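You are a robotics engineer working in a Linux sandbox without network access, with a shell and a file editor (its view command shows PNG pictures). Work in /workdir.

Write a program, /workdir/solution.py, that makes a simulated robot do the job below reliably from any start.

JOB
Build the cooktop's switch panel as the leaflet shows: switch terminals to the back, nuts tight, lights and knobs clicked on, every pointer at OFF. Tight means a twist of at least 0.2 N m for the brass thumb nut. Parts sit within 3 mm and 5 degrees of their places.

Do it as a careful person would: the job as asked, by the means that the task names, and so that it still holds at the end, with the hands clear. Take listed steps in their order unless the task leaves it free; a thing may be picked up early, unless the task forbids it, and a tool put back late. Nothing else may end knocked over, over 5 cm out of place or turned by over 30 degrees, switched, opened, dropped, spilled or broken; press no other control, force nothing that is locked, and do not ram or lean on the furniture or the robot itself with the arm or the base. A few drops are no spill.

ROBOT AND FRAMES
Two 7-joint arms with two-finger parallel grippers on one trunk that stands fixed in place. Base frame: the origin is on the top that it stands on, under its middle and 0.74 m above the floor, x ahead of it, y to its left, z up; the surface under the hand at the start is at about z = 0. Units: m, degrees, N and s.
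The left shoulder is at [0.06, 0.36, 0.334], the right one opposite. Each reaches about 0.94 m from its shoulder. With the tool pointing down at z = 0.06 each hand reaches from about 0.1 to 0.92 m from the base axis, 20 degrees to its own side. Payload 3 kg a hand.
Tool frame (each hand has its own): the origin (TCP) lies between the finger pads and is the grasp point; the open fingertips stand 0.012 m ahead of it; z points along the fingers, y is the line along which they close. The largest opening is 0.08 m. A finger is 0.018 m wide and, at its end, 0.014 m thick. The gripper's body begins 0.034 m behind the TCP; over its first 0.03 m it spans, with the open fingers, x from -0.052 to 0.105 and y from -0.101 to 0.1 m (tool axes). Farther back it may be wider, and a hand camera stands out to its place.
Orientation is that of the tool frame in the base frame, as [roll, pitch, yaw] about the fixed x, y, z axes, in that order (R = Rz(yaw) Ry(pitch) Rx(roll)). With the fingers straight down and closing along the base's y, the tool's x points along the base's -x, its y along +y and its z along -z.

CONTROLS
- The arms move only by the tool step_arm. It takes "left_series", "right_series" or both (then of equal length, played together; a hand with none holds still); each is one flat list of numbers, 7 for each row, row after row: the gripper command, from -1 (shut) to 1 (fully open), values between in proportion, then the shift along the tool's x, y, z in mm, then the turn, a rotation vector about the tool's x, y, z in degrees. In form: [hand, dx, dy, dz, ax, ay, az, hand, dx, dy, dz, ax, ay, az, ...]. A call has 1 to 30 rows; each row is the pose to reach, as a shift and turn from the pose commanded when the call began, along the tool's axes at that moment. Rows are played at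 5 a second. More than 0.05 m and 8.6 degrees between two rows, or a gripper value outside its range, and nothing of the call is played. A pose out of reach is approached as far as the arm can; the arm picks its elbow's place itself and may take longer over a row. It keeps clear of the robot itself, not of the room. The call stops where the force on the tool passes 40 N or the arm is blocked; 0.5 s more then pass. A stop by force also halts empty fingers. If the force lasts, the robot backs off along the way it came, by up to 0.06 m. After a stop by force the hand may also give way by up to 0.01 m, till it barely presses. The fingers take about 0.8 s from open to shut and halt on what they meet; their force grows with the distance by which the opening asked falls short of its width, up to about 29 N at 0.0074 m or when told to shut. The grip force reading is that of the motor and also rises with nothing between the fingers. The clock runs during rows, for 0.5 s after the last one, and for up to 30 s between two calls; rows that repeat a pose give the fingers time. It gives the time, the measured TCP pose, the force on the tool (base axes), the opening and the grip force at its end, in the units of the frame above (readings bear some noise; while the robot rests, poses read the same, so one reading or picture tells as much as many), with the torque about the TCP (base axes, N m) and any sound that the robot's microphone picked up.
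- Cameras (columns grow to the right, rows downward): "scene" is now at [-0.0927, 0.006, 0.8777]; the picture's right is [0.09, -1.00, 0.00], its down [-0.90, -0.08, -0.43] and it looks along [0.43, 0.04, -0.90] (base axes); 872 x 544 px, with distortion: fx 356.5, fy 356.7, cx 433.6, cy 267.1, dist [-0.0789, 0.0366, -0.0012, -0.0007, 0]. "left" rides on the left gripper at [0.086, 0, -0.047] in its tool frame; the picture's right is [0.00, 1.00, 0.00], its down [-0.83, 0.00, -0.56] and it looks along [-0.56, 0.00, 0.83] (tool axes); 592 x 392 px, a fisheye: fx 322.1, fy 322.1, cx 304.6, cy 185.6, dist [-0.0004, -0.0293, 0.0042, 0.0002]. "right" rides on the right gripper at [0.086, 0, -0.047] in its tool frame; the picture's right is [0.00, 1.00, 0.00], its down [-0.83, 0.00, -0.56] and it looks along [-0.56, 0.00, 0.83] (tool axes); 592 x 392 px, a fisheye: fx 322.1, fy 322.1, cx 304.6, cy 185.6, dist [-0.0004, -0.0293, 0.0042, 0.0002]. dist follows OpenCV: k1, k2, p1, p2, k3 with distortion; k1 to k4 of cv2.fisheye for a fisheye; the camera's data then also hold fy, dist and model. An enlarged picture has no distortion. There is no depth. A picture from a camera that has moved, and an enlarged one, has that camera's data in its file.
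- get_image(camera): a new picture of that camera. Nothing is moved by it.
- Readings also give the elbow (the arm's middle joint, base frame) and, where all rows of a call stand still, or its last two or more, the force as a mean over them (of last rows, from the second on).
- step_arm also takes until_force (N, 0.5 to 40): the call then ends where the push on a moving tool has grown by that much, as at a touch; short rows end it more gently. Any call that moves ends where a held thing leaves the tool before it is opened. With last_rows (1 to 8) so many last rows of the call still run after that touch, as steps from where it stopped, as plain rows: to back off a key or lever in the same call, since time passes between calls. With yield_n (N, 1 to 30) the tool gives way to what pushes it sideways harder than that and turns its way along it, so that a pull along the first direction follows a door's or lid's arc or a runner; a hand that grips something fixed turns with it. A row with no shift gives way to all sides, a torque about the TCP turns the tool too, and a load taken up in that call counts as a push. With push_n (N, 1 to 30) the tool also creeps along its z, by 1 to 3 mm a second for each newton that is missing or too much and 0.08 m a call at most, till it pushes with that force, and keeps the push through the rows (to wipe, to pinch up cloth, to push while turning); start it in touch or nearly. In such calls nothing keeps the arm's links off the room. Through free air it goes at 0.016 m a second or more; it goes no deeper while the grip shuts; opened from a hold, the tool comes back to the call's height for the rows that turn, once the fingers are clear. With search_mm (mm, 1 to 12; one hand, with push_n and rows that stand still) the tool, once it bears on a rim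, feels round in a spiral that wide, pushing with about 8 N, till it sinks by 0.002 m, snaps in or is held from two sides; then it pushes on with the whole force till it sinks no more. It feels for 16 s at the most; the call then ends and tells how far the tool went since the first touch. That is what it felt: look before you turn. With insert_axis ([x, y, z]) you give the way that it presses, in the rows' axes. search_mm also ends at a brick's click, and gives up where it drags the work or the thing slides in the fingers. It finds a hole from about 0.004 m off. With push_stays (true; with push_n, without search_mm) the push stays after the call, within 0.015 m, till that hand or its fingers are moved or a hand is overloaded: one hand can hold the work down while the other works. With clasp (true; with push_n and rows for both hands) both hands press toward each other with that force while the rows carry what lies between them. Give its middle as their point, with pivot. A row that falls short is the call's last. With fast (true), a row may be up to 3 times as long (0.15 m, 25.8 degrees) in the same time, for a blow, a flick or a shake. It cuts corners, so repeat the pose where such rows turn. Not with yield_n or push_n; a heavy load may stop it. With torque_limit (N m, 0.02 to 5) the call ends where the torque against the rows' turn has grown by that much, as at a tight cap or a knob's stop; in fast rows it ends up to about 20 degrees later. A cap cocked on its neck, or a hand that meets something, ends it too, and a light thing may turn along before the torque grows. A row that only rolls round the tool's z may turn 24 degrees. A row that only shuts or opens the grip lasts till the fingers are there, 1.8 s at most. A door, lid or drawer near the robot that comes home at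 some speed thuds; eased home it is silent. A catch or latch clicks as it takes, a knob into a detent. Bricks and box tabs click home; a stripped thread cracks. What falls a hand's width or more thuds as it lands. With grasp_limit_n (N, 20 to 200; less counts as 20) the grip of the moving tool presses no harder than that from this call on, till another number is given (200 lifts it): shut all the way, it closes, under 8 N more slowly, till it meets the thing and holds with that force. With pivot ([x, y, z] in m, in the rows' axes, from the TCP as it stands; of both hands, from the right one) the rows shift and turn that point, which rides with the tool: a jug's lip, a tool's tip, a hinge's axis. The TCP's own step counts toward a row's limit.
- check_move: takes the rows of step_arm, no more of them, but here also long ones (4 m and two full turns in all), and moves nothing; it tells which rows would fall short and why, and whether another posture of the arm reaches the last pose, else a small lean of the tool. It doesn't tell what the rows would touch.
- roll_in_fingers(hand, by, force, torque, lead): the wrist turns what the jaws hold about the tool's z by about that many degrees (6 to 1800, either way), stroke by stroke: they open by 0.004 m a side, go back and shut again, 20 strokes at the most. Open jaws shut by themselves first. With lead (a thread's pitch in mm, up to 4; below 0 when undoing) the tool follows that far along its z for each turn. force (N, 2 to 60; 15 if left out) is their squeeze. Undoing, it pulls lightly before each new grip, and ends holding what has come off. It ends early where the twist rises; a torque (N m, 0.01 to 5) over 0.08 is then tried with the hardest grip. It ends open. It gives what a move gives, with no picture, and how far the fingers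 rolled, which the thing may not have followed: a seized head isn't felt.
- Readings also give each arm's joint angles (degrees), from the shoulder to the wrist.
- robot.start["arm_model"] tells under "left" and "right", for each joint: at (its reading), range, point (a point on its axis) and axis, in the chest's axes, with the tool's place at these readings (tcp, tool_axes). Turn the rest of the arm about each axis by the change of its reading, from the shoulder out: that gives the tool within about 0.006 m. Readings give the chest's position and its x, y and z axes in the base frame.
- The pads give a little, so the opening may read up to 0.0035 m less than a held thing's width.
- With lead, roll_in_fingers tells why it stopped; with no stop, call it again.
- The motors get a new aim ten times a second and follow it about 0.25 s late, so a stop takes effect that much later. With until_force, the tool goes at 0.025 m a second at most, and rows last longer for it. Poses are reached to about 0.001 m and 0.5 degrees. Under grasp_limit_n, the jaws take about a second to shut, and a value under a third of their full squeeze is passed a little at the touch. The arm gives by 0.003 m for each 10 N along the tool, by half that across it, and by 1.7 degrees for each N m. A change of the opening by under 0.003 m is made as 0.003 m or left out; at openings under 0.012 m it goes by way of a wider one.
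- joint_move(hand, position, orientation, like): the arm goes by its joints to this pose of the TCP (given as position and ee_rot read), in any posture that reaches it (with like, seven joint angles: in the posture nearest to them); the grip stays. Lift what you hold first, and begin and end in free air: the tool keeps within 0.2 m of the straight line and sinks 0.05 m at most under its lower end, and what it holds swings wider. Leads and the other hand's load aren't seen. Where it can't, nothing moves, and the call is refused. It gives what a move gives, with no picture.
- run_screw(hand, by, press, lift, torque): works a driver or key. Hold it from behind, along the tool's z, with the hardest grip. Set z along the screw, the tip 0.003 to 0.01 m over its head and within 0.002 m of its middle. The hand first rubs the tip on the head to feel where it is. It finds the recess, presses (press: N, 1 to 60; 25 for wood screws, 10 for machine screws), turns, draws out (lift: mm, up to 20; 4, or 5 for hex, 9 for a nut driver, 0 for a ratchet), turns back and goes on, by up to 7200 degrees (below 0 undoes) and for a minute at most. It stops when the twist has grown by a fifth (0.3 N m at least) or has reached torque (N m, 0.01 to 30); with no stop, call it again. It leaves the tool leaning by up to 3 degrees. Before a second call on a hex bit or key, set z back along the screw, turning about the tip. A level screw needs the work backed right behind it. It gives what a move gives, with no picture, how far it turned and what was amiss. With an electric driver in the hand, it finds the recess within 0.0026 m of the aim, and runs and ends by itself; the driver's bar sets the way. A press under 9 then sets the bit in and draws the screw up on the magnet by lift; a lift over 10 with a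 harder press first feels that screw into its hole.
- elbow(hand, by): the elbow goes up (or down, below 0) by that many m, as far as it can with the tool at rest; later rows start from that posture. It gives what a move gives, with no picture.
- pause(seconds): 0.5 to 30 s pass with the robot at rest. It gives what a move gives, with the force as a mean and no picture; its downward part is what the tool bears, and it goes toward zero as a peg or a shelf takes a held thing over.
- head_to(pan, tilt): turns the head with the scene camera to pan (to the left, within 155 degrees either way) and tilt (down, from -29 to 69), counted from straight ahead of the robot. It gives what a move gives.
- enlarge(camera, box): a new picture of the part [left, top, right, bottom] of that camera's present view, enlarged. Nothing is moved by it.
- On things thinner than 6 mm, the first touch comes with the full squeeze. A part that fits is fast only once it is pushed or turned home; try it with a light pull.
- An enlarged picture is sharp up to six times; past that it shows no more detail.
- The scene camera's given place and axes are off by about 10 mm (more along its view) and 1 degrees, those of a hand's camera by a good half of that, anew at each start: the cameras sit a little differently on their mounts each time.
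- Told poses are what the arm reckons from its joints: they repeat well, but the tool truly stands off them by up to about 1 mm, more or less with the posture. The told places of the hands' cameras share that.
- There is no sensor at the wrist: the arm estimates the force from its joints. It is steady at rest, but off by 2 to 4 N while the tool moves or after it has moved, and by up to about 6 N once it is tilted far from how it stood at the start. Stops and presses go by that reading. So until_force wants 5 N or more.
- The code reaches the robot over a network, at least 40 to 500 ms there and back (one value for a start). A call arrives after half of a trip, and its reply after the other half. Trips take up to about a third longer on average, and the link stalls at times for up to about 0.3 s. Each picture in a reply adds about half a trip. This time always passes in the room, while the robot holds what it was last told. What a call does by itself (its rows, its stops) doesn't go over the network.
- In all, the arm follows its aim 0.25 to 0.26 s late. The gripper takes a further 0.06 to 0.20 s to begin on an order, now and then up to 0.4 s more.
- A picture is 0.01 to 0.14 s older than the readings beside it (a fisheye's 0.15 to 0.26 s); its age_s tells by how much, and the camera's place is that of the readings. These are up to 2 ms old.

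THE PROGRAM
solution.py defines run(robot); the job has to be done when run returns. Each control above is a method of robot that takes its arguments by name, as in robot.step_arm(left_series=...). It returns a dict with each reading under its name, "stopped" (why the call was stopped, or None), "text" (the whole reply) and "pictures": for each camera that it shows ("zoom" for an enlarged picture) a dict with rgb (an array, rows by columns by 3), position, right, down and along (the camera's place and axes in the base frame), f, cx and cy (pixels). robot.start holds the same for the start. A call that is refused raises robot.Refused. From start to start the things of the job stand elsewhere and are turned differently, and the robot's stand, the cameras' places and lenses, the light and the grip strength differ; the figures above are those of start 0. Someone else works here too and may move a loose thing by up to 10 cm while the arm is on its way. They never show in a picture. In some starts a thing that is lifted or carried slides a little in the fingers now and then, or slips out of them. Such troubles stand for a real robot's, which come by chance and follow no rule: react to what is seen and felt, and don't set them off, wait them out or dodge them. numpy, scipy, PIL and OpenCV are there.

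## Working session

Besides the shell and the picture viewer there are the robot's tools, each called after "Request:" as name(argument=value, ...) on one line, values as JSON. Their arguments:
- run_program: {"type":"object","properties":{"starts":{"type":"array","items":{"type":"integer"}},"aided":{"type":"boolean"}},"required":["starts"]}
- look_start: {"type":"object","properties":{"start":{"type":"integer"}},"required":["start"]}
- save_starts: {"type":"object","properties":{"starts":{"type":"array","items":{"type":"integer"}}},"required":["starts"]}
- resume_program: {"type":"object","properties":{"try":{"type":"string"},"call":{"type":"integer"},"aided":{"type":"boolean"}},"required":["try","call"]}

Start 0 reads:
clock: 0.0
left_position: [0.5212, 0.2861, 0.2589]
left_ee_rot: [-180.0, 0.0, 180.0]
left_ft_force: [0.0, 0.1, 0.0]
left_torque: [-0.01, 0.0, 0.0]
left_finger_gap: 0.0801
left_gripper_force: 0.0
left_joint angles: [4.8, -8.2, 4.3, 139.7, 0.8, 48.5, 8.5]
left_elbow: [0.096, 0.351, 0.6591]
right_position: [0.6, -0.2496, 0.356]
right_ee_rot: [-180.0, 0.0, 180.0]
right_ft_force: [0.0, 0.0, 0.0]
right_torque: [0.0, 0.0, 0.0]
right_finger_gap: 0.0801
right_gripper_force: 0.0
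right_joint angles: [6.8, -0.4, 4.7, 115.5, 0.0, 64.9, 11.6]
right_elbow: [0.1392, -0.3439, 0.651]
chest position: [0.0001, -0.0001, 0.3343]
chest axes: [[1.0, 0.0, 0.0], [0.0, 1.0, 0.0], [0.0, 0.0, 1.0]]
head pan, tilt: [5.0, 64.7]
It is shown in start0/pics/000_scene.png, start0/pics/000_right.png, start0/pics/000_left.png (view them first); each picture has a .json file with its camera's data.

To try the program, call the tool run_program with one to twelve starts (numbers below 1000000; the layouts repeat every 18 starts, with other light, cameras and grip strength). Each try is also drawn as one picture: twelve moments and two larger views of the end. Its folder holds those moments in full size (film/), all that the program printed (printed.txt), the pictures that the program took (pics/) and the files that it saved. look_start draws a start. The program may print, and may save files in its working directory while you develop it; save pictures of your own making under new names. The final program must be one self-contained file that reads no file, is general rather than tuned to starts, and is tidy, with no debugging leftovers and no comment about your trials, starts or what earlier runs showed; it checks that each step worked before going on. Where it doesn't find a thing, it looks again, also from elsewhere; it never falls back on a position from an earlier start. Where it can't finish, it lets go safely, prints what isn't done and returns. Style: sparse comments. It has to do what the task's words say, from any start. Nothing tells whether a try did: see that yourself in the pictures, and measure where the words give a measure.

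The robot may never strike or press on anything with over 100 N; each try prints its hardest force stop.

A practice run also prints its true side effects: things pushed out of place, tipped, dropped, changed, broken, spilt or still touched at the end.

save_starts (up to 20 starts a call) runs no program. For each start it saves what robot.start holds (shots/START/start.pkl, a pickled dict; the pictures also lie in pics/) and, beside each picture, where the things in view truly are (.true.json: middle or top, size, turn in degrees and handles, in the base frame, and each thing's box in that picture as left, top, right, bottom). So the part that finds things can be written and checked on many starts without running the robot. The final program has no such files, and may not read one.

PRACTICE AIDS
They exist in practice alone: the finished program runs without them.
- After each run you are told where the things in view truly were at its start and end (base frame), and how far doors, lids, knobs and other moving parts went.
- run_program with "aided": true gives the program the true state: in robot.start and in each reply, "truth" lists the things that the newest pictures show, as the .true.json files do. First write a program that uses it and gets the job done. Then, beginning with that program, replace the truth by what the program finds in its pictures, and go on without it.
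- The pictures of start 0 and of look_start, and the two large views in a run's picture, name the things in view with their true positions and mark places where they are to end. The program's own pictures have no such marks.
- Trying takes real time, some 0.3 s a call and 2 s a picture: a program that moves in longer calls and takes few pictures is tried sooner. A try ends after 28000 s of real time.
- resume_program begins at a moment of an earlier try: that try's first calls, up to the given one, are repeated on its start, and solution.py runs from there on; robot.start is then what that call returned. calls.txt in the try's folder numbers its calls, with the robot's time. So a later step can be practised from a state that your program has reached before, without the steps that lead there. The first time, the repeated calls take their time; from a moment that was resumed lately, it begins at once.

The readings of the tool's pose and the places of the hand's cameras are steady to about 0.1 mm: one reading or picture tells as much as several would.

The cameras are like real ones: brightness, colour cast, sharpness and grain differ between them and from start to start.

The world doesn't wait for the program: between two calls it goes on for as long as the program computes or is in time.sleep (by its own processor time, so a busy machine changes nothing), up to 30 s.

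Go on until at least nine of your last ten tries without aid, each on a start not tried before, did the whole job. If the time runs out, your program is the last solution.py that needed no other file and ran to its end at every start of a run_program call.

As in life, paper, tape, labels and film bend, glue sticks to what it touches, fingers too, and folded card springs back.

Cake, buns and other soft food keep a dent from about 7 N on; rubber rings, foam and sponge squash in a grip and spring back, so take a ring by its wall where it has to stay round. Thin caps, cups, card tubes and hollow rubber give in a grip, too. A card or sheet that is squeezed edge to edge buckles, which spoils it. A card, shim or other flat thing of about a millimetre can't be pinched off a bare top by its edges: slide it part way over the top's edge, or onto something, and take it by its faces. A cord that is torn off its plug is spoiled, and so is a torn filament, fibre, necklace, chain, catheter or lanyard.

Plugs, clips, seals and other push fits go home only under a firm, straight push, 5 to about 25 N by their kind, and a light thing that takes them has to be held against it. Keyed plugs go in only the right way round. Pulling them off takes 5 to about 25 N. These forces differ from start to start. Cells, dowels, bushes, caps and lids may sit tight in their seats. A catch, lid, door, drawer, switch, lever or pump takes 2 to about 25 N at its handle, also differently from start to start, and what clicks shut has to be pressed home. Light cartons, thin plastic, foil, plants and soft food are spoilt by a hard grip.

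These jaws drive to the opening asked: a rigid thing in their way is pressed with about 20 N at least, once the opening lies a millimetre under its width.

```bash
cd /workdir && ls -laR . | head -50 && cat start0/pics/*.json
```

```text
.:
total 16
drwxr-xr-x  4 agent agent 4096 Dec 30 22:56 .
drwxr-xr-x 22 root  root  4096 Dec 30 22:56 ..
drwxr-xr-x  2 agent agent 4096 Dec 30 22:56 pics
drwxr-xr-x  3 agent agent 4096 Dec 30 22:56 start0

./pics:
total 8
drwxr-xr-x 2 agent agent 4096 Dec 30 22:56 .
drwxr-xr-x 4 agent agent 4096 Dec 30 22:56 ..

./start0:
total 12
drwxr-xr-x 3 agent agent 4096 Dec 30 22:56 .
drwxr-xr-x 4 agent agent 4096 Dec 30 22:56 ..
drwxr-xr-x 2 agent agent 4096 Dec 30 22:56 pics

./start0/pics:
total 1240
drwxr-xr-x 2 agent agent   4096 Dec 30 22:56 .
drwxr-xr-x 3 agent agent   4096 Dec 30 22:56 ..
-rw-r--r-- 1 agent agent    268 Jan  1  1970 000_left.json
-rw-r--r-- 1 agent agent 319786 Jan  1  1970 000_left.png
-rw-r--r-- 1 agent agent    271 Jan  1  1970 000_right.json
-rw-r--r-- 1 agent agent 299319 Jan  1  1970 000_right.png
-rw-r--r-- 1 agent agent    278 Jan  1  1970 000_scene.json
-rw-r--r-- 1 agent agent 619558 Jan  1  1970 000_scene.png
{"position": [0.436, 0.286, 0.3066], "right": [-0.0002, 1.0, -0.0], "down": [0.8264, 0.0002, 0.5632], "along": [0.5632, 0.0001, -0.8264], "f": 322.1, "cx": 304.6, "cy": 185.6, "fy": 322.1, "dist": [-0.0004, -0.0293, 0.0042, 0.0002], "model": "fisheye", "age_s": 0.227}{"position": [0.5135, -0.249, 0.4023], "right": [0.0006, 1.0, 0.0003], "down": [0.826, -0.0006, 0.5637], "along": [0.5637, -0.0001, -0.826], "f": 322.1, "cx": 304.6, "cy": 185.6, "fy": 322.1, "dist": [-0.0004, -0.0293, 0.0042, 0.0002], "model": "fisheye", "age_s": 0.179}{"position": [-0.0927, 0.006, 0.8777], "right": [0.0879, -0.9961, 0.0], "down":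 [-0.9006, -0.0795, -0.4273], "along": [0.4256, 0.0376, -0.9041], "f": 356.5, "cx": 433.6, "cy": 267.1, "fy": 356.7, "dist": [-0.0789, 0.0366, -0.0012, -0.0007, 0], "model": "radial", "age_s": 0.109}
```

View /workdir/start0/pics/000_scene.png

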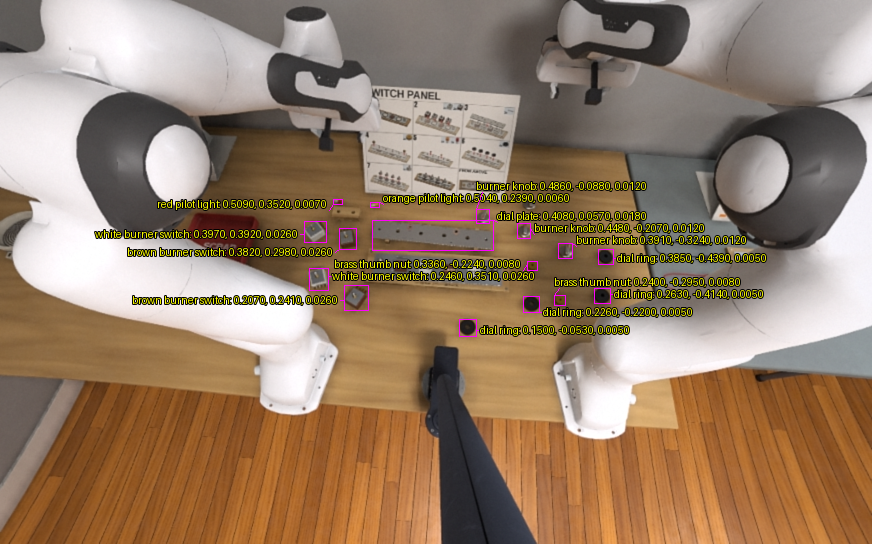

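View /workdir/start0/pics/000_right.png

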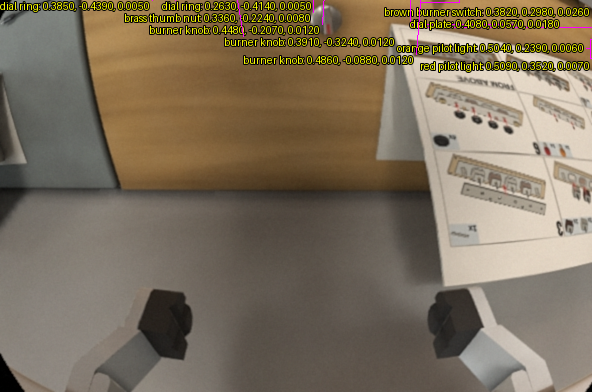

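View /workdir/start0/pics/000_left.png

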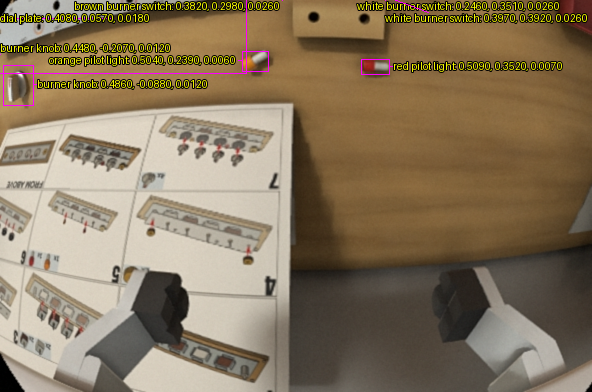

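Request:
save_starts(starts=[0,1,2,3,4,5,6,7,8,9,10,11,12,13,14,15,16,17])

```text
shots/0: start.pkl, pics/000_scene.true.json, pics/000_right.true.json, pics/000_left.true.json
shots/1: start.pkl, pics/000_scene.true.json, pics/000_right.true.json, pics/000_left.true.json
shots/2: start.pkl, pics/000_scene.true.json, pics/000_right.true.json, pics/000_left.true.json
shots/3: start.pkl, pics/000_scene.true.json, pics/000_right.true.json, pics/000_left.true.json
shots/4: start.pkl, pics/000_scene.true.json, pics/000_right.true.json, pics/000_left.true.json
shots/5: start.pkl, pics/000_scene.true.json, pics/000_right.true.json, pics/000_left.true.json
shots/6: start.pkl, pics/000_scene.true.json, pics/000_right.true.json, pics/000_left.true.json
shots/7: start.pkl, pics/000_scene.true.json, pics/000_right.true.json, pics/000_left.true.json
shots/8: start.pkl, pics/000_scene.true.json, pics/000_right.true.json, pics/000_left.true.json
shots/9: start.pkl, pics/000_scene.true.json, pics/000_right.true.json, pics/000_left.true.json
shots/10: start.pkl, pics/000_scene.true.json, pics/000_right.true.json, pics/000_left.true.json
shots/11: start.pkl, pics/000_scene.true.json, pics/000_right.true.json, pics/000_left.true.json
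shots/12: start.pkl, pics/000_scene.true.json, pics/000_right.true.json, pics/000_left.true.json
shots/13: start.pkl, pics/000_scene.true.json, pics/000_right.true.json, pics/000_left.true.json
shots/14: start.pkl, pics/000_scene.true.json, pics/000_right.true.json, pics/000_left.true.json
shots/15: start.pkl, pics/000_scene.true.json, pics/000_right.true.json, pics/000_left.true.json
shots/16: start.pkl, pics/000_scene.true.json, pics/000_right.true.json, pics/000_left.true.json
shots/17: start.pkl, pics/000_scene.true.json, pics/000_right.true.json, pics/000_left.true.json
```

```bash
cd /workdir && nproc && free -g && python3 -c "import cv2, scipy, numpy, sys; print(cv2.__version__, scipy.__version__, numpy.__version__, sys.version)"; pip list 2>/dev/null
```

```text
2
               total        used        free      shared  buff/cache   available
Mem:               3           0           3           0           0           3
Swap:              0           0           0
4.12.0 1.16.1 2.3.5 3.13.15 (main, Aug  5 2026, 12:25:43) [GCC 15.3.0]
```

```bash
cd /workdir && ls -R shots/0 && cat shots/0/pics/000_scene.true.json && python3 -c "
import pickle
s=pickle.load(open('shots/0/start.pkl','rb'))
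for k,v in s.items():
    if k=='pictures':
        for c,p in v.items(): print(c,{a:(b if a!='rgb' else b.shape) for a,b in p.items()})
    else: print(k,':',v)
"; python3 -c "import importlib.metadata as m; print([d.metadata['Name'] for d in m.distributions()])"
```

```text
shots/0:
pics
start.pkl

shots/0/pics:
000_left.json
000_left.png
000_left.true.json
000_right.json
000_right.png
000_right.true.json
000_scene.json
000_scene.png
000_scene.true.json
{"time_s": 0.0, "things": [{"name": "brown burner switch", "centre": [0.207, 0.241, 0.026], "size": [0.04, 0.053, 0.052], "yaw": -116.0, "tilt": 0, "foot_top_z": [0.0, 0.052], "box": [344, 285, 368, 310]}, {"name": "white burner switch", "centre": [0.246, 0.351, 0.026], "size": [0.04, 0.053, 0.052], "yaw": 112.0, "tilt": 0, "foot_top_z": [0.0, 0.052], "box": [309, 268, 328, 290]}, {"name": "brown burner switch", "centre": [0.382, 0.298, 0.026], "size": [0.04, 0.053, 0.052], "yaw": -73.0, "tilt": 0, "foot_top_z": [0.0, 0.052], "box": [339, 228, 356, 249]}, {"name": "white burner switch", "centre": [0.397, 0.392, 0.026], "size": [0.04, 0.053, 0.052], "yaw": -135.0, "tilt": 0, "foot_top_z": [0.0, 0.052], "box": [304, 221, 326, 242]}, {"name": "dial plate", "centre": [0.408, 0.057, 0.018], "size": [0.34, 0.058, 0.003], "yaw": -92.0, "tilt": 0, "foot_top_z": [0.016, 0.019], "box": [372, 220, 493, 250]}, {"name": "dial ring", "centre": [0.226, -0.22, 0.005], "size": [0.042, 0.042, 0.009], "yaw": -76.0, "tilt": 0, "foot_top_z": [0.0, 0.009], "box": [523, 296, 539, 312]}, {"name": "dial ring", "centre": [0.263, -0.414, 0.005], "size": [0.042, 0.042, 0.009], "yaw": 158.0, "tilt": 0, "foot_top_z": [0.0, 0.009], "box": [594, 288, 610, 303]}, {"name": "dial ring", "centre": [0.15, -0.053, 0.005], "size": [0.042, 0.042, 0.009], "yaw":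 -158.0, "tilt": 0, "foot_top_z": [0.0, 0.009], "box": [459, 319, 476, 336]}, {"name": "dial ring", "centre": [0.385, -0.439, 0.005], "size": [0.042, 0.042, 0.009], "yaw": -59.0, "tilt": 0, "foot_top_z": [0.0, 0.009], "box": [598, 249, 613, 264]}, {"name": "brass thumb nut", "centre": [0.24, -0.295, 0.008], "size": [0.026, 0.026, 0.015], "yaw": 20.0, "tilt": 0, "foot_top_z": [0.0, 0.015], "box": [554, 295, 565, 305]}, {"name": "brass thumb nut", "centre": [0.336, -0.224, 0.008], "size": [0.026, 0.026, 0.015], "yaw": 157.0, "tilt": 0, "foot_top_z": [0.0, 0.015], "box": [527, 261, 537, 270]}, {"name": "red pilot light", "centre": [0.509, 0.352, 0.007], "size": [0.013, 0.013, 0.024], "yaw": -89.0, "tilt": 92, "foot_top_z": [0.0, 0.013], "box": [333, 199, 342, 204]}, {"name": "orange pilot light", "centre": [0.504, 0.239, 0.006], "size": [0.013, 0.013, 0.024], "yaw": 20.0, "tilt": 92, "foot_top_z": [-0.001, 0.014], "box": [370, 202, 379, 207]}, {"name": "burner knob", "centre": [0.448, -0.207, 0.012], "size": [0.037, 0.035, 0.024], "yaw": -97.0, "tilt": 0, "foot_top_z": [0.0, 0.024], "box": [517, 223, 530, 238]}, {"name": "burner knob", "centre": [0.391, -0.324, 0.012], "size": [0.037, 0.035, 0.024], "yaw": -101.0, "tilt": 0, "foot_top_z": [0.0, 0.024], "box": [558, 243, 572, 258]}, {"name": "burner knob", "centre": [0.486, -0.088, 0.012], "size": [0.037, 0.035, 0.024], "yaw": 73.0, "tilt": 0, "foot_top_z": [0.0, 0.024], "box": [476, 209, 489, 223]}]}stopped : None
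text : clock: 0.0
left_position: [0.5212, 0.2861, 0.2589]
left_ee_rot: [-180.0, 0.0, 180.0]
left_ft_force: [0.0, 0.1, 0.0]
left_torque: [-0.01, 0.0, 0.0]
left_finger_gap: 0.0801
left_gripper_force: 0.0
left_joint angles: [4.8, -8.2, 4.3, 139.7, 0.8, 48.5, 8.5]
left_elbow: [0.096, 0.351, 0.6591]
right_position: [0.6, -0.2496, 0.356]
right_ee_rot: [-180.0, 0.0, 180.0]
right_ft_force: [0.0, 0.0, 0.0]
right_torque: [0.0, 0.0, 0.0]
right_finger_gap: 0.0801
right_gripper_force: 0.0
right_joint angles: [6.8, -0.4, 4.7, 115.5, 0.0, 64.9, 11.6]
right_elbow: [0.1392, -0.3439, 0.651]
chest position: [0.0001, -0.0001, 0.3343]
chest axes: [[1.0, 0.0, 0.0], [0.0, 1.0, 0.0], [0.0, 0.0, 1.0]]
head pan, tilt: [5.0, 64.7]
clock : 0.0
left_position : [0.5212, 0.2861, 0.2589]
left_ee_rot : [-180.0, 0.0, 180.0]
left_ft_force : [0.0, 0.1, 0.0]
left_torque : [-0.01, 0.0, 0.0]
left_finger_gap : 0.0801
left_gripper_force : 0.0
left_joint angles : [4.8, -8.2, 4.3, 139.7, 0.8, 48.5, 8.5]
left_elbow : [0.096, 0.351, 0.6591]
right_position : [0.6, -0.2496, 0.356]
right_ee_rot : [-180.0, 0.0, 180.0]
right_ft_force : [0.0, 0.0, 0.0]
right_torque : [0.0, 0.0, 0.0]
right_finger_gap : 0.0801
right_gripper_force : 0.0
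right_joint angles : [6.8, -0.4, 4.7, 115.5, 0.0, 64.9, 11.6]
right_elbow : [0.1392, -0.3439, 0.651]
chest position : [0.0001, -0.0001, 0.3343]
chest axes : [[1.0, 0.0, 0.0], [0.0, 1.0, 0.0], [0.0, 0.0, 1.0]]
head pan, tilt : [5.0, 64.7]
scene {'position': array([-0.0927,  0.006 ,  0.8777]), 'right': array([ 0.0879, -0.9961,  0.    ]), 'down': array([-0.9006, -0.0795, -0.4273]), 'along': array([ 0.4256,  0.0376, -0.9041]), 'f': 356.5, 'cx': 433.6, 'cy': 267.1, 'fy': 356.7, 'dist': array([-0.0789,  0.0366, -0.0012, -0.0007,  0.    ]), 'model': 'radial', 'age_s': 0.109, 'rgb': (544, 872, 3)}
right {'position': array([ 0.5135, -0.249 ,  0.4023]), 'right': array([6.e-04, 1.e+00, 3.e-04]), 'down': array([ 8.260e-01, -6.000e-04,  5.637e-01]), 'along': array([ 5.637e-01, -1.000e-04, -8.260e-01]), 'f': 322.1, 'cx': 304.6, 'cy': 185.6, 'fy': 322.1, 'dist': array([-0.0004, -0.0293,  0.0042,  0.0002]), 'model': 'fisheye', 'age_s': 0.179, 'rgb': (392, 592, 3)}
left {'position': array([0.436 , 0.286 , 0.3066]), 'right': array([-2.e-04,  1.e+00, -0.e+00]), 'down': array([8.264e-01, 2.000e-04, 5.632e-01]), 'along': array([ 5.632e-01,  1.000e-04, -8.264e-01]), 'f': 322.1, 'cx': 304.6, 'cy': 185.6, 'fy': 322.1, 'dist': array([-0.0004, -0.0293,  0.0042,  0.0002]), 'model': 'fisheye', 'age_s': 0.227, 'rgb': (392, 592, 3)}
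arm_model : {'left': {'at': [4.81, -8.19, 4.26, 139.66, 0.82, 48.49, 8.49], 'range': [[-164.0, 164.0], [-99.0, 99.0], [-164.0, 164.0], [6.0, 174.0], [-164.0, 164.0], [-33.0, 179.0], [-209.0, 119.0]], 'point': [[0.06, 0.36, 0.0], [0.06, 0.36, 0.0], [0.0152, 0.3638, 0.3128], [0.0958, 0.3508, 0.3245], [0.4341, 0.2992, 0.1319], [0.4341, 0.2992, 0.1319], [0.5212, 0.2862, 0.0249]], 'axis': [[0.0, 0.0, -1.0], [0.0838, 0.9965, 0.0], [0.1419, -0.0119, -0.9898], [0.1569, 0.9876, 0.0106], [-0.7408, 0.1106, 0.6626], [0.1475, 0.9891, -0.0002], [-0.0001, 0.0002, 1.0]], 'slides': [False, False, False, False, False, False, False], 'tcp': [0.5212, 0.2861, -0.0751], 'tool_axes': [[-1.0, -0.0002, -0.0001], [-0.0002, 1.0, -0.0002], [0.0001, -0.0002, -1.0]]}, 'right': {'at': [6.84, -0.4, 4.71, 115.46, 0.03, 64.9, 11.56], 'range': [[-164.0, 164.0], [-99.0, 99.0], [-164.0, 164.0], [6.0, 174.0], [-164.0, 164.0], [-33.0, 179.0], [-209.0, 119.0]], 'point': [[0.06, -0.36, 0.0], [0.06, -0.36, 0.0], [0.0578, -0.3603, 0.316], [0.1386, -0.3437, 0.3166], [0.5137, -0.2671, 0.2287], [0.5137, -0.2671, 0.2287], [0.6, -0.2495, 0.1218]], 'axis': [[0.0, 0.0, 1.0], [-0.1192, 0.9929, 0.0], [-0.0069, -0.0008, 1.0], [-0.2003, 0.9797, -0.0006], [0.8876, 0.1812, -0.4235], [-0.2001, 0.9798, 0.0], [0.0008, 0.0001, -1.0]], 'slides': [False, False, False, False, False, False, False], 'tcp': [0.6001, -0.2495, 0.0218], 'tool_axes': [[-1.0, 0.0003, -0.0008], [0.0003, 1.0, 0.0001], [0.0008, 0.0001, -1.0]]}}
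['opencv-python-headless', 'PyOpenGL', 'scipy', 'pillow', 'fsspec', 'numpy', 'absl-py', 'glfw', 'mujoco', 'etils', 'typing_extensions', 'importlib_resources', 'zipp']
```

View /workdir/shots/0/pics/000_scene.png

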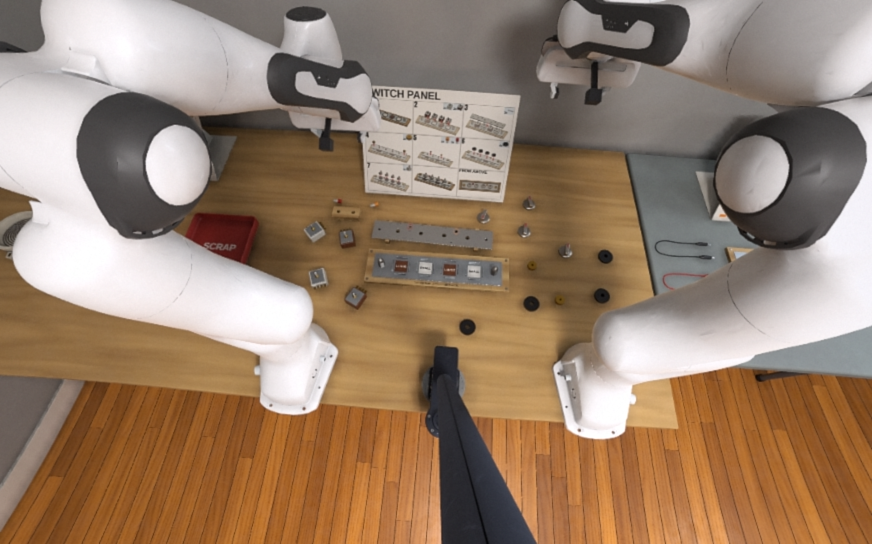

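```bash
cd /workdir && cat > solution.py <<'EOF'
import numpy as np, cv2, pickle
def run(robot):
    def z(name, box, cam="scene"):
        r = robot.enlarge(camera=cam, box=box)
        p = r["pictures"]["zoom"]
        print(name, {a:(b if a!='rgb' else b.shape) for a,b in p.items()})
        print(r["text"])
        cv2.imwrite("z_%s.png"%name, p["rgb"][:,:,::-1])
    z("leaf", [350,80,530,205])
    z("l1", [365,95,425,140])
    z("l2", [410,95,470,140])
    z("l3", [460,98,520,143])
    z("l4", [360,130,420,170])
    z("l5", [408,130,468,172])
    z("l6", [455,135,515,175])
    z("l7", [360,160,420,200])
    z("l8", [405,162,465,202])
    z("l9", [452,164,512,204])
    z("base", [355,210,520,300])
    z("sw", [280,185,400,320])
    z("rt", [450,190,630,345])
EOF
```

```text
(no output)
```

Request:
run_program(starts=[0])

```text
start 0: the program ran to its end; ended at 4 s after 13 calls; force stops 0; side effects: none; picture: runs/002_start0/film.png
truly, at the start (base frame, m): brown burner switch middle [0.207, 0.241, 0.026], turned -116.0 degrees; white burner switch middle [0.246, 0.351, 0.026], turned 112.0 degrees; brown burner switch middle [0.382, 0.298, 0.026], turned -73.0 degrees; white burner switch middle [0.397, 0.392, 0.026], turned -135.0 degrees; dial plate middle [0.408, 0.057, 0.018], turned -92.0 degrees; dial ring middle [0.226, -0.22, 0.005], turned -76.0 degrees; dial ring middle [0.263, -0.414, 0.005], turned 158.0 degrees; dial ring middle [0.15, -0.053, 0.005], turned -158.0 degrees; dial ring middle [0.385, -0.439, 0.005], turned -59.0 degrees; brass thumb nut middle [0.24, -0.295, 0.008], turned 20.0 degrees; brass thumb nut middle [0.336, -0.224, 0.008], turned 157.0 degrees; red pilot light middle [0.509, 0.352, 0.007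], turned -89.0 degrees; orange pilot light middle [0.504, 0.239, 0.006], turned 20.0 degrees; burner knob middle [0.448, -0.207, 0.012], turned -97.0 degrees; burner knob middle [0.391, -0.324, 0.012], turned -101.0 degrees; burner knob middle [0.486, -0.088, 0.012], turned 73.0 degrees
truly, at the end (base frame, m): brown burner switch middle [0.207, 0.241, 0.026], turned -116.0 degrees; white burner switch middle [0.246, 0.351, 0.026], turned 112.0 degrees; brown burner switch middle [0.382, 0.298, 0.026], turned -73.0 degrees; white burner switch middle [0.397, 0.392, 0.026], turned -135.0 degrees; dial plate middle [0.408, 0.057, 0.018], turned -92.0 degrees; dial ring middle [0.226, -0.22, 0.005], turned -76.0 degrees; dial ring middle [0.263, -0.414, 0.005], turned 158.0 degrees; dial ring middle [0.15, -0.053, 0.005], turned -158.0 degrees; dial ring middle [0.385, -0.439, 0.005], turned -59.0 degrees; brass thumb nut middle [0.24, -0.295, 0.008], turned 20.0 degrees; brass thumb nut middle [0.336, -0.224, 0.008], turned 157.0 degrees; red pilot light middle [0.509, 0.352, 0.007], turned -89.0 degrees; orange pilot light middle [0.504, 0.239, 0.006], turned 20.0 degrees; burner knob middle [0.448, -0.207, 0.012], turned -97.0 degrees; burner knob middle [0.391, -0.324, 0.012], turned -101.0 degrees; burner knob middle [0.486, -0.088, 0.012], turned 73.0 degrees
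d cy of its own
l5 {'position': array([-0.0927,  0.006 ,  0.8777]), 'right': array([ 0.0879, -0.9961,  0.    ]), 'down': array([-0.9006, -0.0795, -0.4273]), 'along': array([ 0.4256,  0.0376, -0.9041]), 'f': 4524.9, 'cx': 378.6, 'cy': 1757.2, 'age_s': 0.131, 'rgb': (545, 872, 3)}
12.69 times; it has an f, cx and cy of its own
l6 {'position': array([-0.0927,  0.006 ,  0.8777]), 'right': array([ 0.0879, -0.9961,  0.    ]), 'down': array([-0.9006, -0.0795, -0.4273]), 'along': array([ 0.4256,  0.0376, -0.9041]), 'f': 4713.8, 'cx': -251.9, 'cy': 1768.0, 'age_s': 0.118, 'rgb': (545, 872, 3)}
13.22 times; it has an f, cx and cy of its own
l7 {'position': array([-0.0927,  0.006 ,  0.8777]), 'right': array([ 0.0879, -0.9961,  0.    ]), 'down': array([-0.9006, -0.0795, -0.4273]), 'along': array([ 0.4256,  0.0376, -0.9041]), 'f': 4763.6, 'cx': 1022.9, 'cy': 1442.9, 'age_s': 0.129, 'rgb': (545, 872, 3)}
13.36 times; it has an f, cx and cy of its own
l8 {'position': array([-0.0927,  0.006 ,  0.8777]), 'right': array([ 0.0879, -0.9961,  0.    ]), 'down': array([-0.9006, -0.0795, -0.4273]), 'along': array([ 0.4256,  0.0376, -0.9041]), 'f': 4804.2, 'cx': 416.2, 'cy': 1423.9, 'age_s': 0.126, 'rgb': (545, 872, 3)}
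13.48 times; it has an f, cx and cy of its own
l9 {'position': array([-0.0927,  0.006 ,  0.8777]), 'right': array([ 0.0879, -0.9961,  0.    ]), 'down': array([-0.9006, -0.0795, -0.4273]), 'along': array([ 0.4256,  0.0376, -0.9041]), 'f': 4763.6, 'cx': -216.0, 'cy': 1388.8, 'age_s': 0.113, 'rgb': (545, 872, 3)}
13.36 times; it has an f, cx and cy of its own
base {'position': array([-0.0927,  0.006 ,  0.8777]), 'right': array([ 0.0879, -0.9961,  0.    ]), 'down': array([-0.9006, -0.0795, -0.4273]), 'along': array([ 0.4256,  0.0376, -0.9041]), 'f': 1872.9, 'cx': 414.9, 'cy': 336.1, 'age_s': 0.11, 'rgb': (545, 872, 3)}
5.25 times; it has an f, cx and cy of its own
sw {'position': array([-0.0927,  0.006 ,  0.8777]), 'right': array([ 0.0879, -0.9961,  0.    ]), 'down': array([-0.9006, -0.0795, -0.4273]), 'along': array([ 0.4256,  0.0376, -0.9041]), 'f': 1417.4, 'cx': 812.9, 'cy': 331.1, 'age_s': 0.13, 'rgb': (545, 872, 3)}
3.98 times; it has an f, cx and cy of its own
rt {'position': array([-0.0927,  0.006 ,  0.8777]), 'right': array([ 0.0879, -0.9961,  0.    ]), 'down': array([-0.9006, -0.0795, -0.4273]), 'along': array([ 0.4256,  0.0376, -0.9041]), 'f': 1223.1, 'cx': 61.9, 'cy': 270.3, 'age_s': 0.117, 'rgb': (545, 872, 3)}
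3.43 times; it has an f, cx and cy of its own
```

```bash
cd /workdir && ls -R runs/002_start0 | head -80; ls; cat runs/002_start0/calls.txt
```

```text
runs/002_start0:
calls.txt
film
film.png
pics
printed.txt
solution.py
z_base.png
z_l1.png
z_l2.png
z_l3.png
z_l4.png
z_l5.png
z_l6.png
z_l7.png
z_l8.png
z_l9.png
z_leaf.png
z_rt.png
z_sw.png

runs/002_start0/film:
00_0s.png
01_0s.png
02_0s.png
03_0s.png
04_0s.png
05_0s.png
06_4s.png
07_4s.png
08_4s.png
09_4s.png
10_4s.png
11_4s.png

runs/002_start0/pics:
000_left.json
000_left.png
000_right.json
000_right.png
000_scene.json
000_scene.png
001_zoom.json
001_zoom.png
002_zoom.json
002_zoom.png
003_zoom.json
003_zoom.png
004_zoom.json
004_zoom.png
005_zoom.json
005_zoom.png
006_zoom.json
006_zoom.png
007_zoom.json
007_zoom.png
008_zoom.json
008_zoom.png
009_zoom.json
009_zoom.png
010_zoom.json
010_zoom.png
011_zoom.json
011_zoom.png
012_zoom.json
012_zoom.png
013_zoom.json
013_zoom.png
pics
runs
shots
solution.py
start0
1 0.1 s enlarge
2 0.4 s enlarge
3 0.8 s enlarge
4 1.1 s enlarge
5 1.4 s enlarge
6 1.7 s enlarge
7 2.0 s enlarge
8 2.4 s enlarge
9 2.7 s enlarge
10 3.0 s enlarge
11 3.3 s enlarge
12 3.6 s enlarge
13 4.0 s enlarge
```

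View /workdir/runs/002_start0/z_leaf.png

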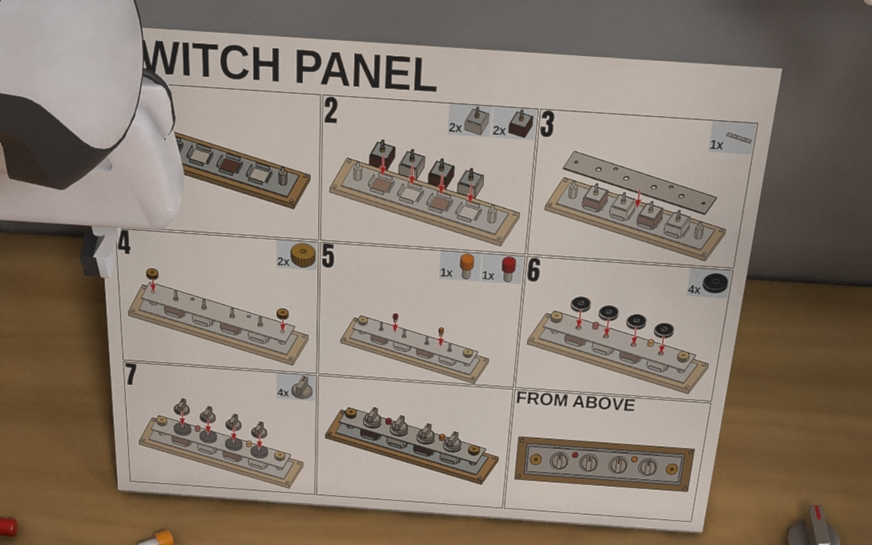

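View /workdir/runs/002_start0/z_base.png

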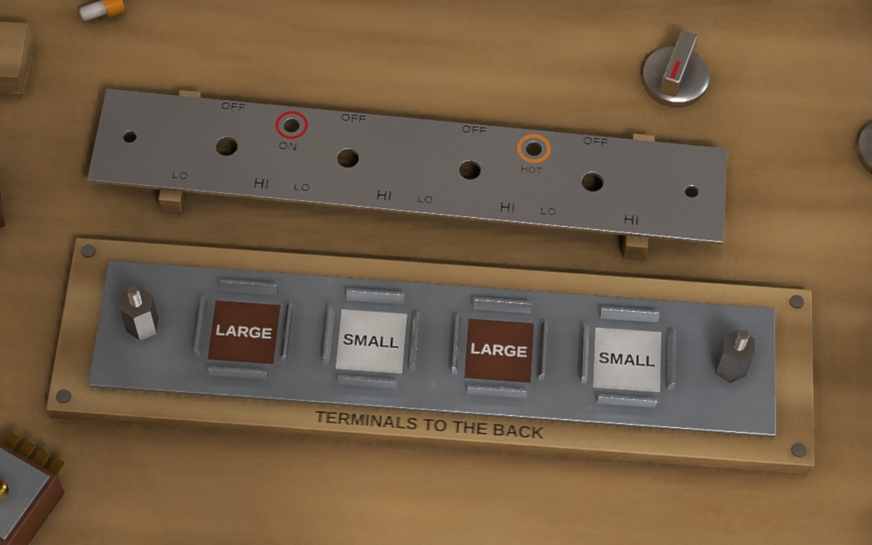

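View /workdir/runs/002_start0/z_sw.png

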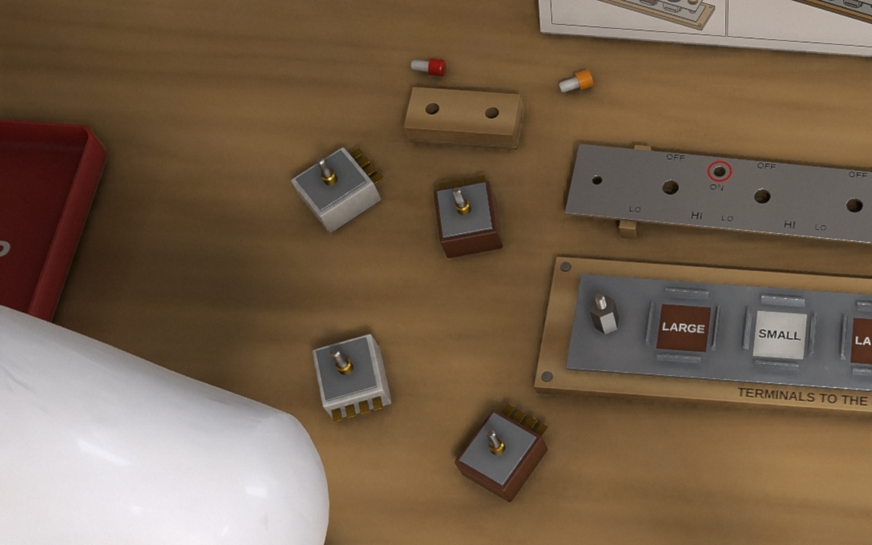

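View /workdir/runs/002_start0/z_rt.png

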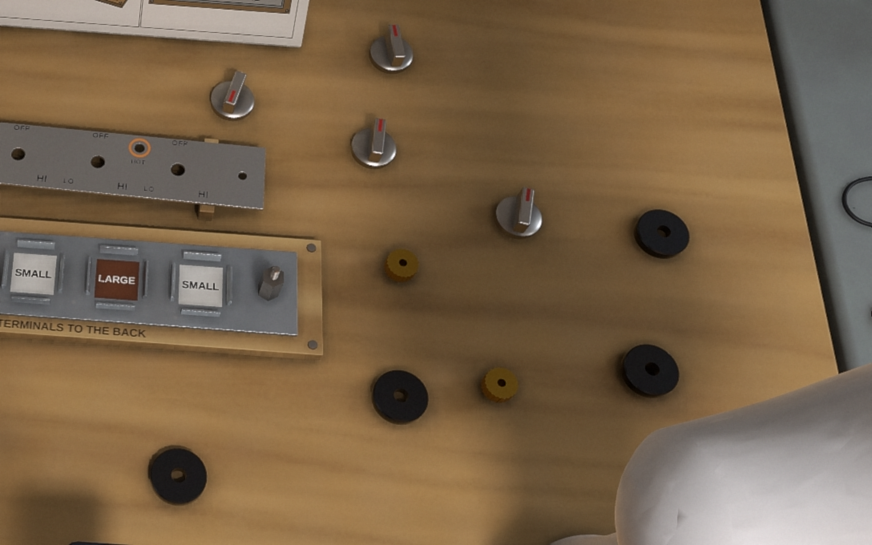

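View /workdir/runs/002_start0/film.png

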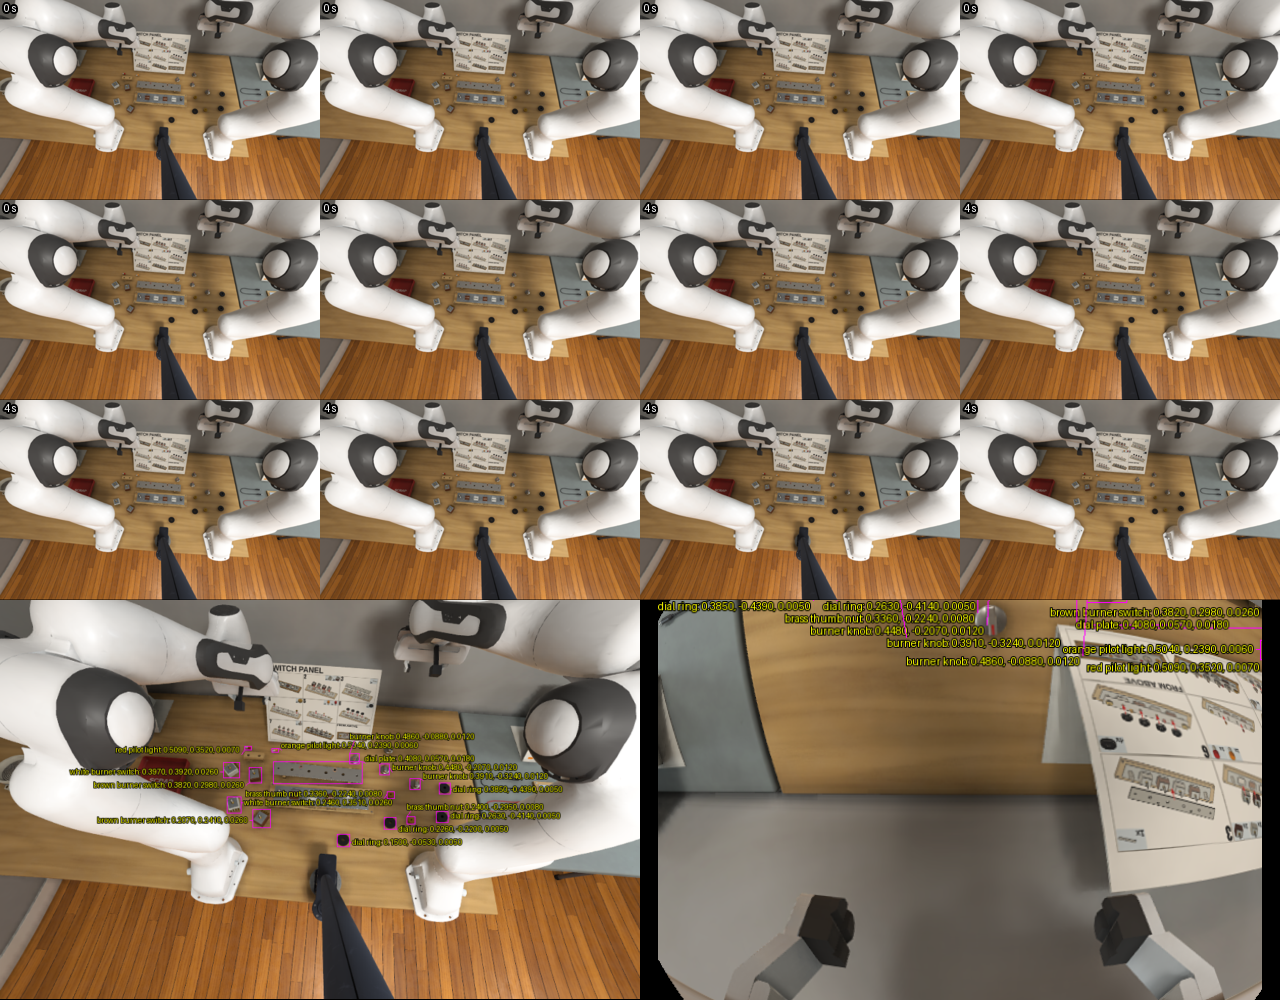

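```bash
cd /workdir && python3 -c "
import cv2, numpy as np
ims=[cv2.resize(cv2.imread('runs/002_start0/z_l%d.png'%i),(654,409)) for i in range(1,10)]
cv2.imwrite('pics/leaf_all.png',np.vstack([np.hstack(ims[i*3:i*3+3]) for i in range(3)]))
for k in range(3):
    ims=[]
    for s in range(k*6,k*6+6):
        im=cv2.imread('shots/%d/pics/000_scene.png'%s); cv2.putText(im,str(s),(10,30),0,1,(0,255,0),2); ims.append(im)
    cv2.imwrite('pics/scenes%d.png'%k,np.vstack([np.hstack(ims[i*2:i*2+2]) for i in range(3)]))
"
```

```text
(no output)
```

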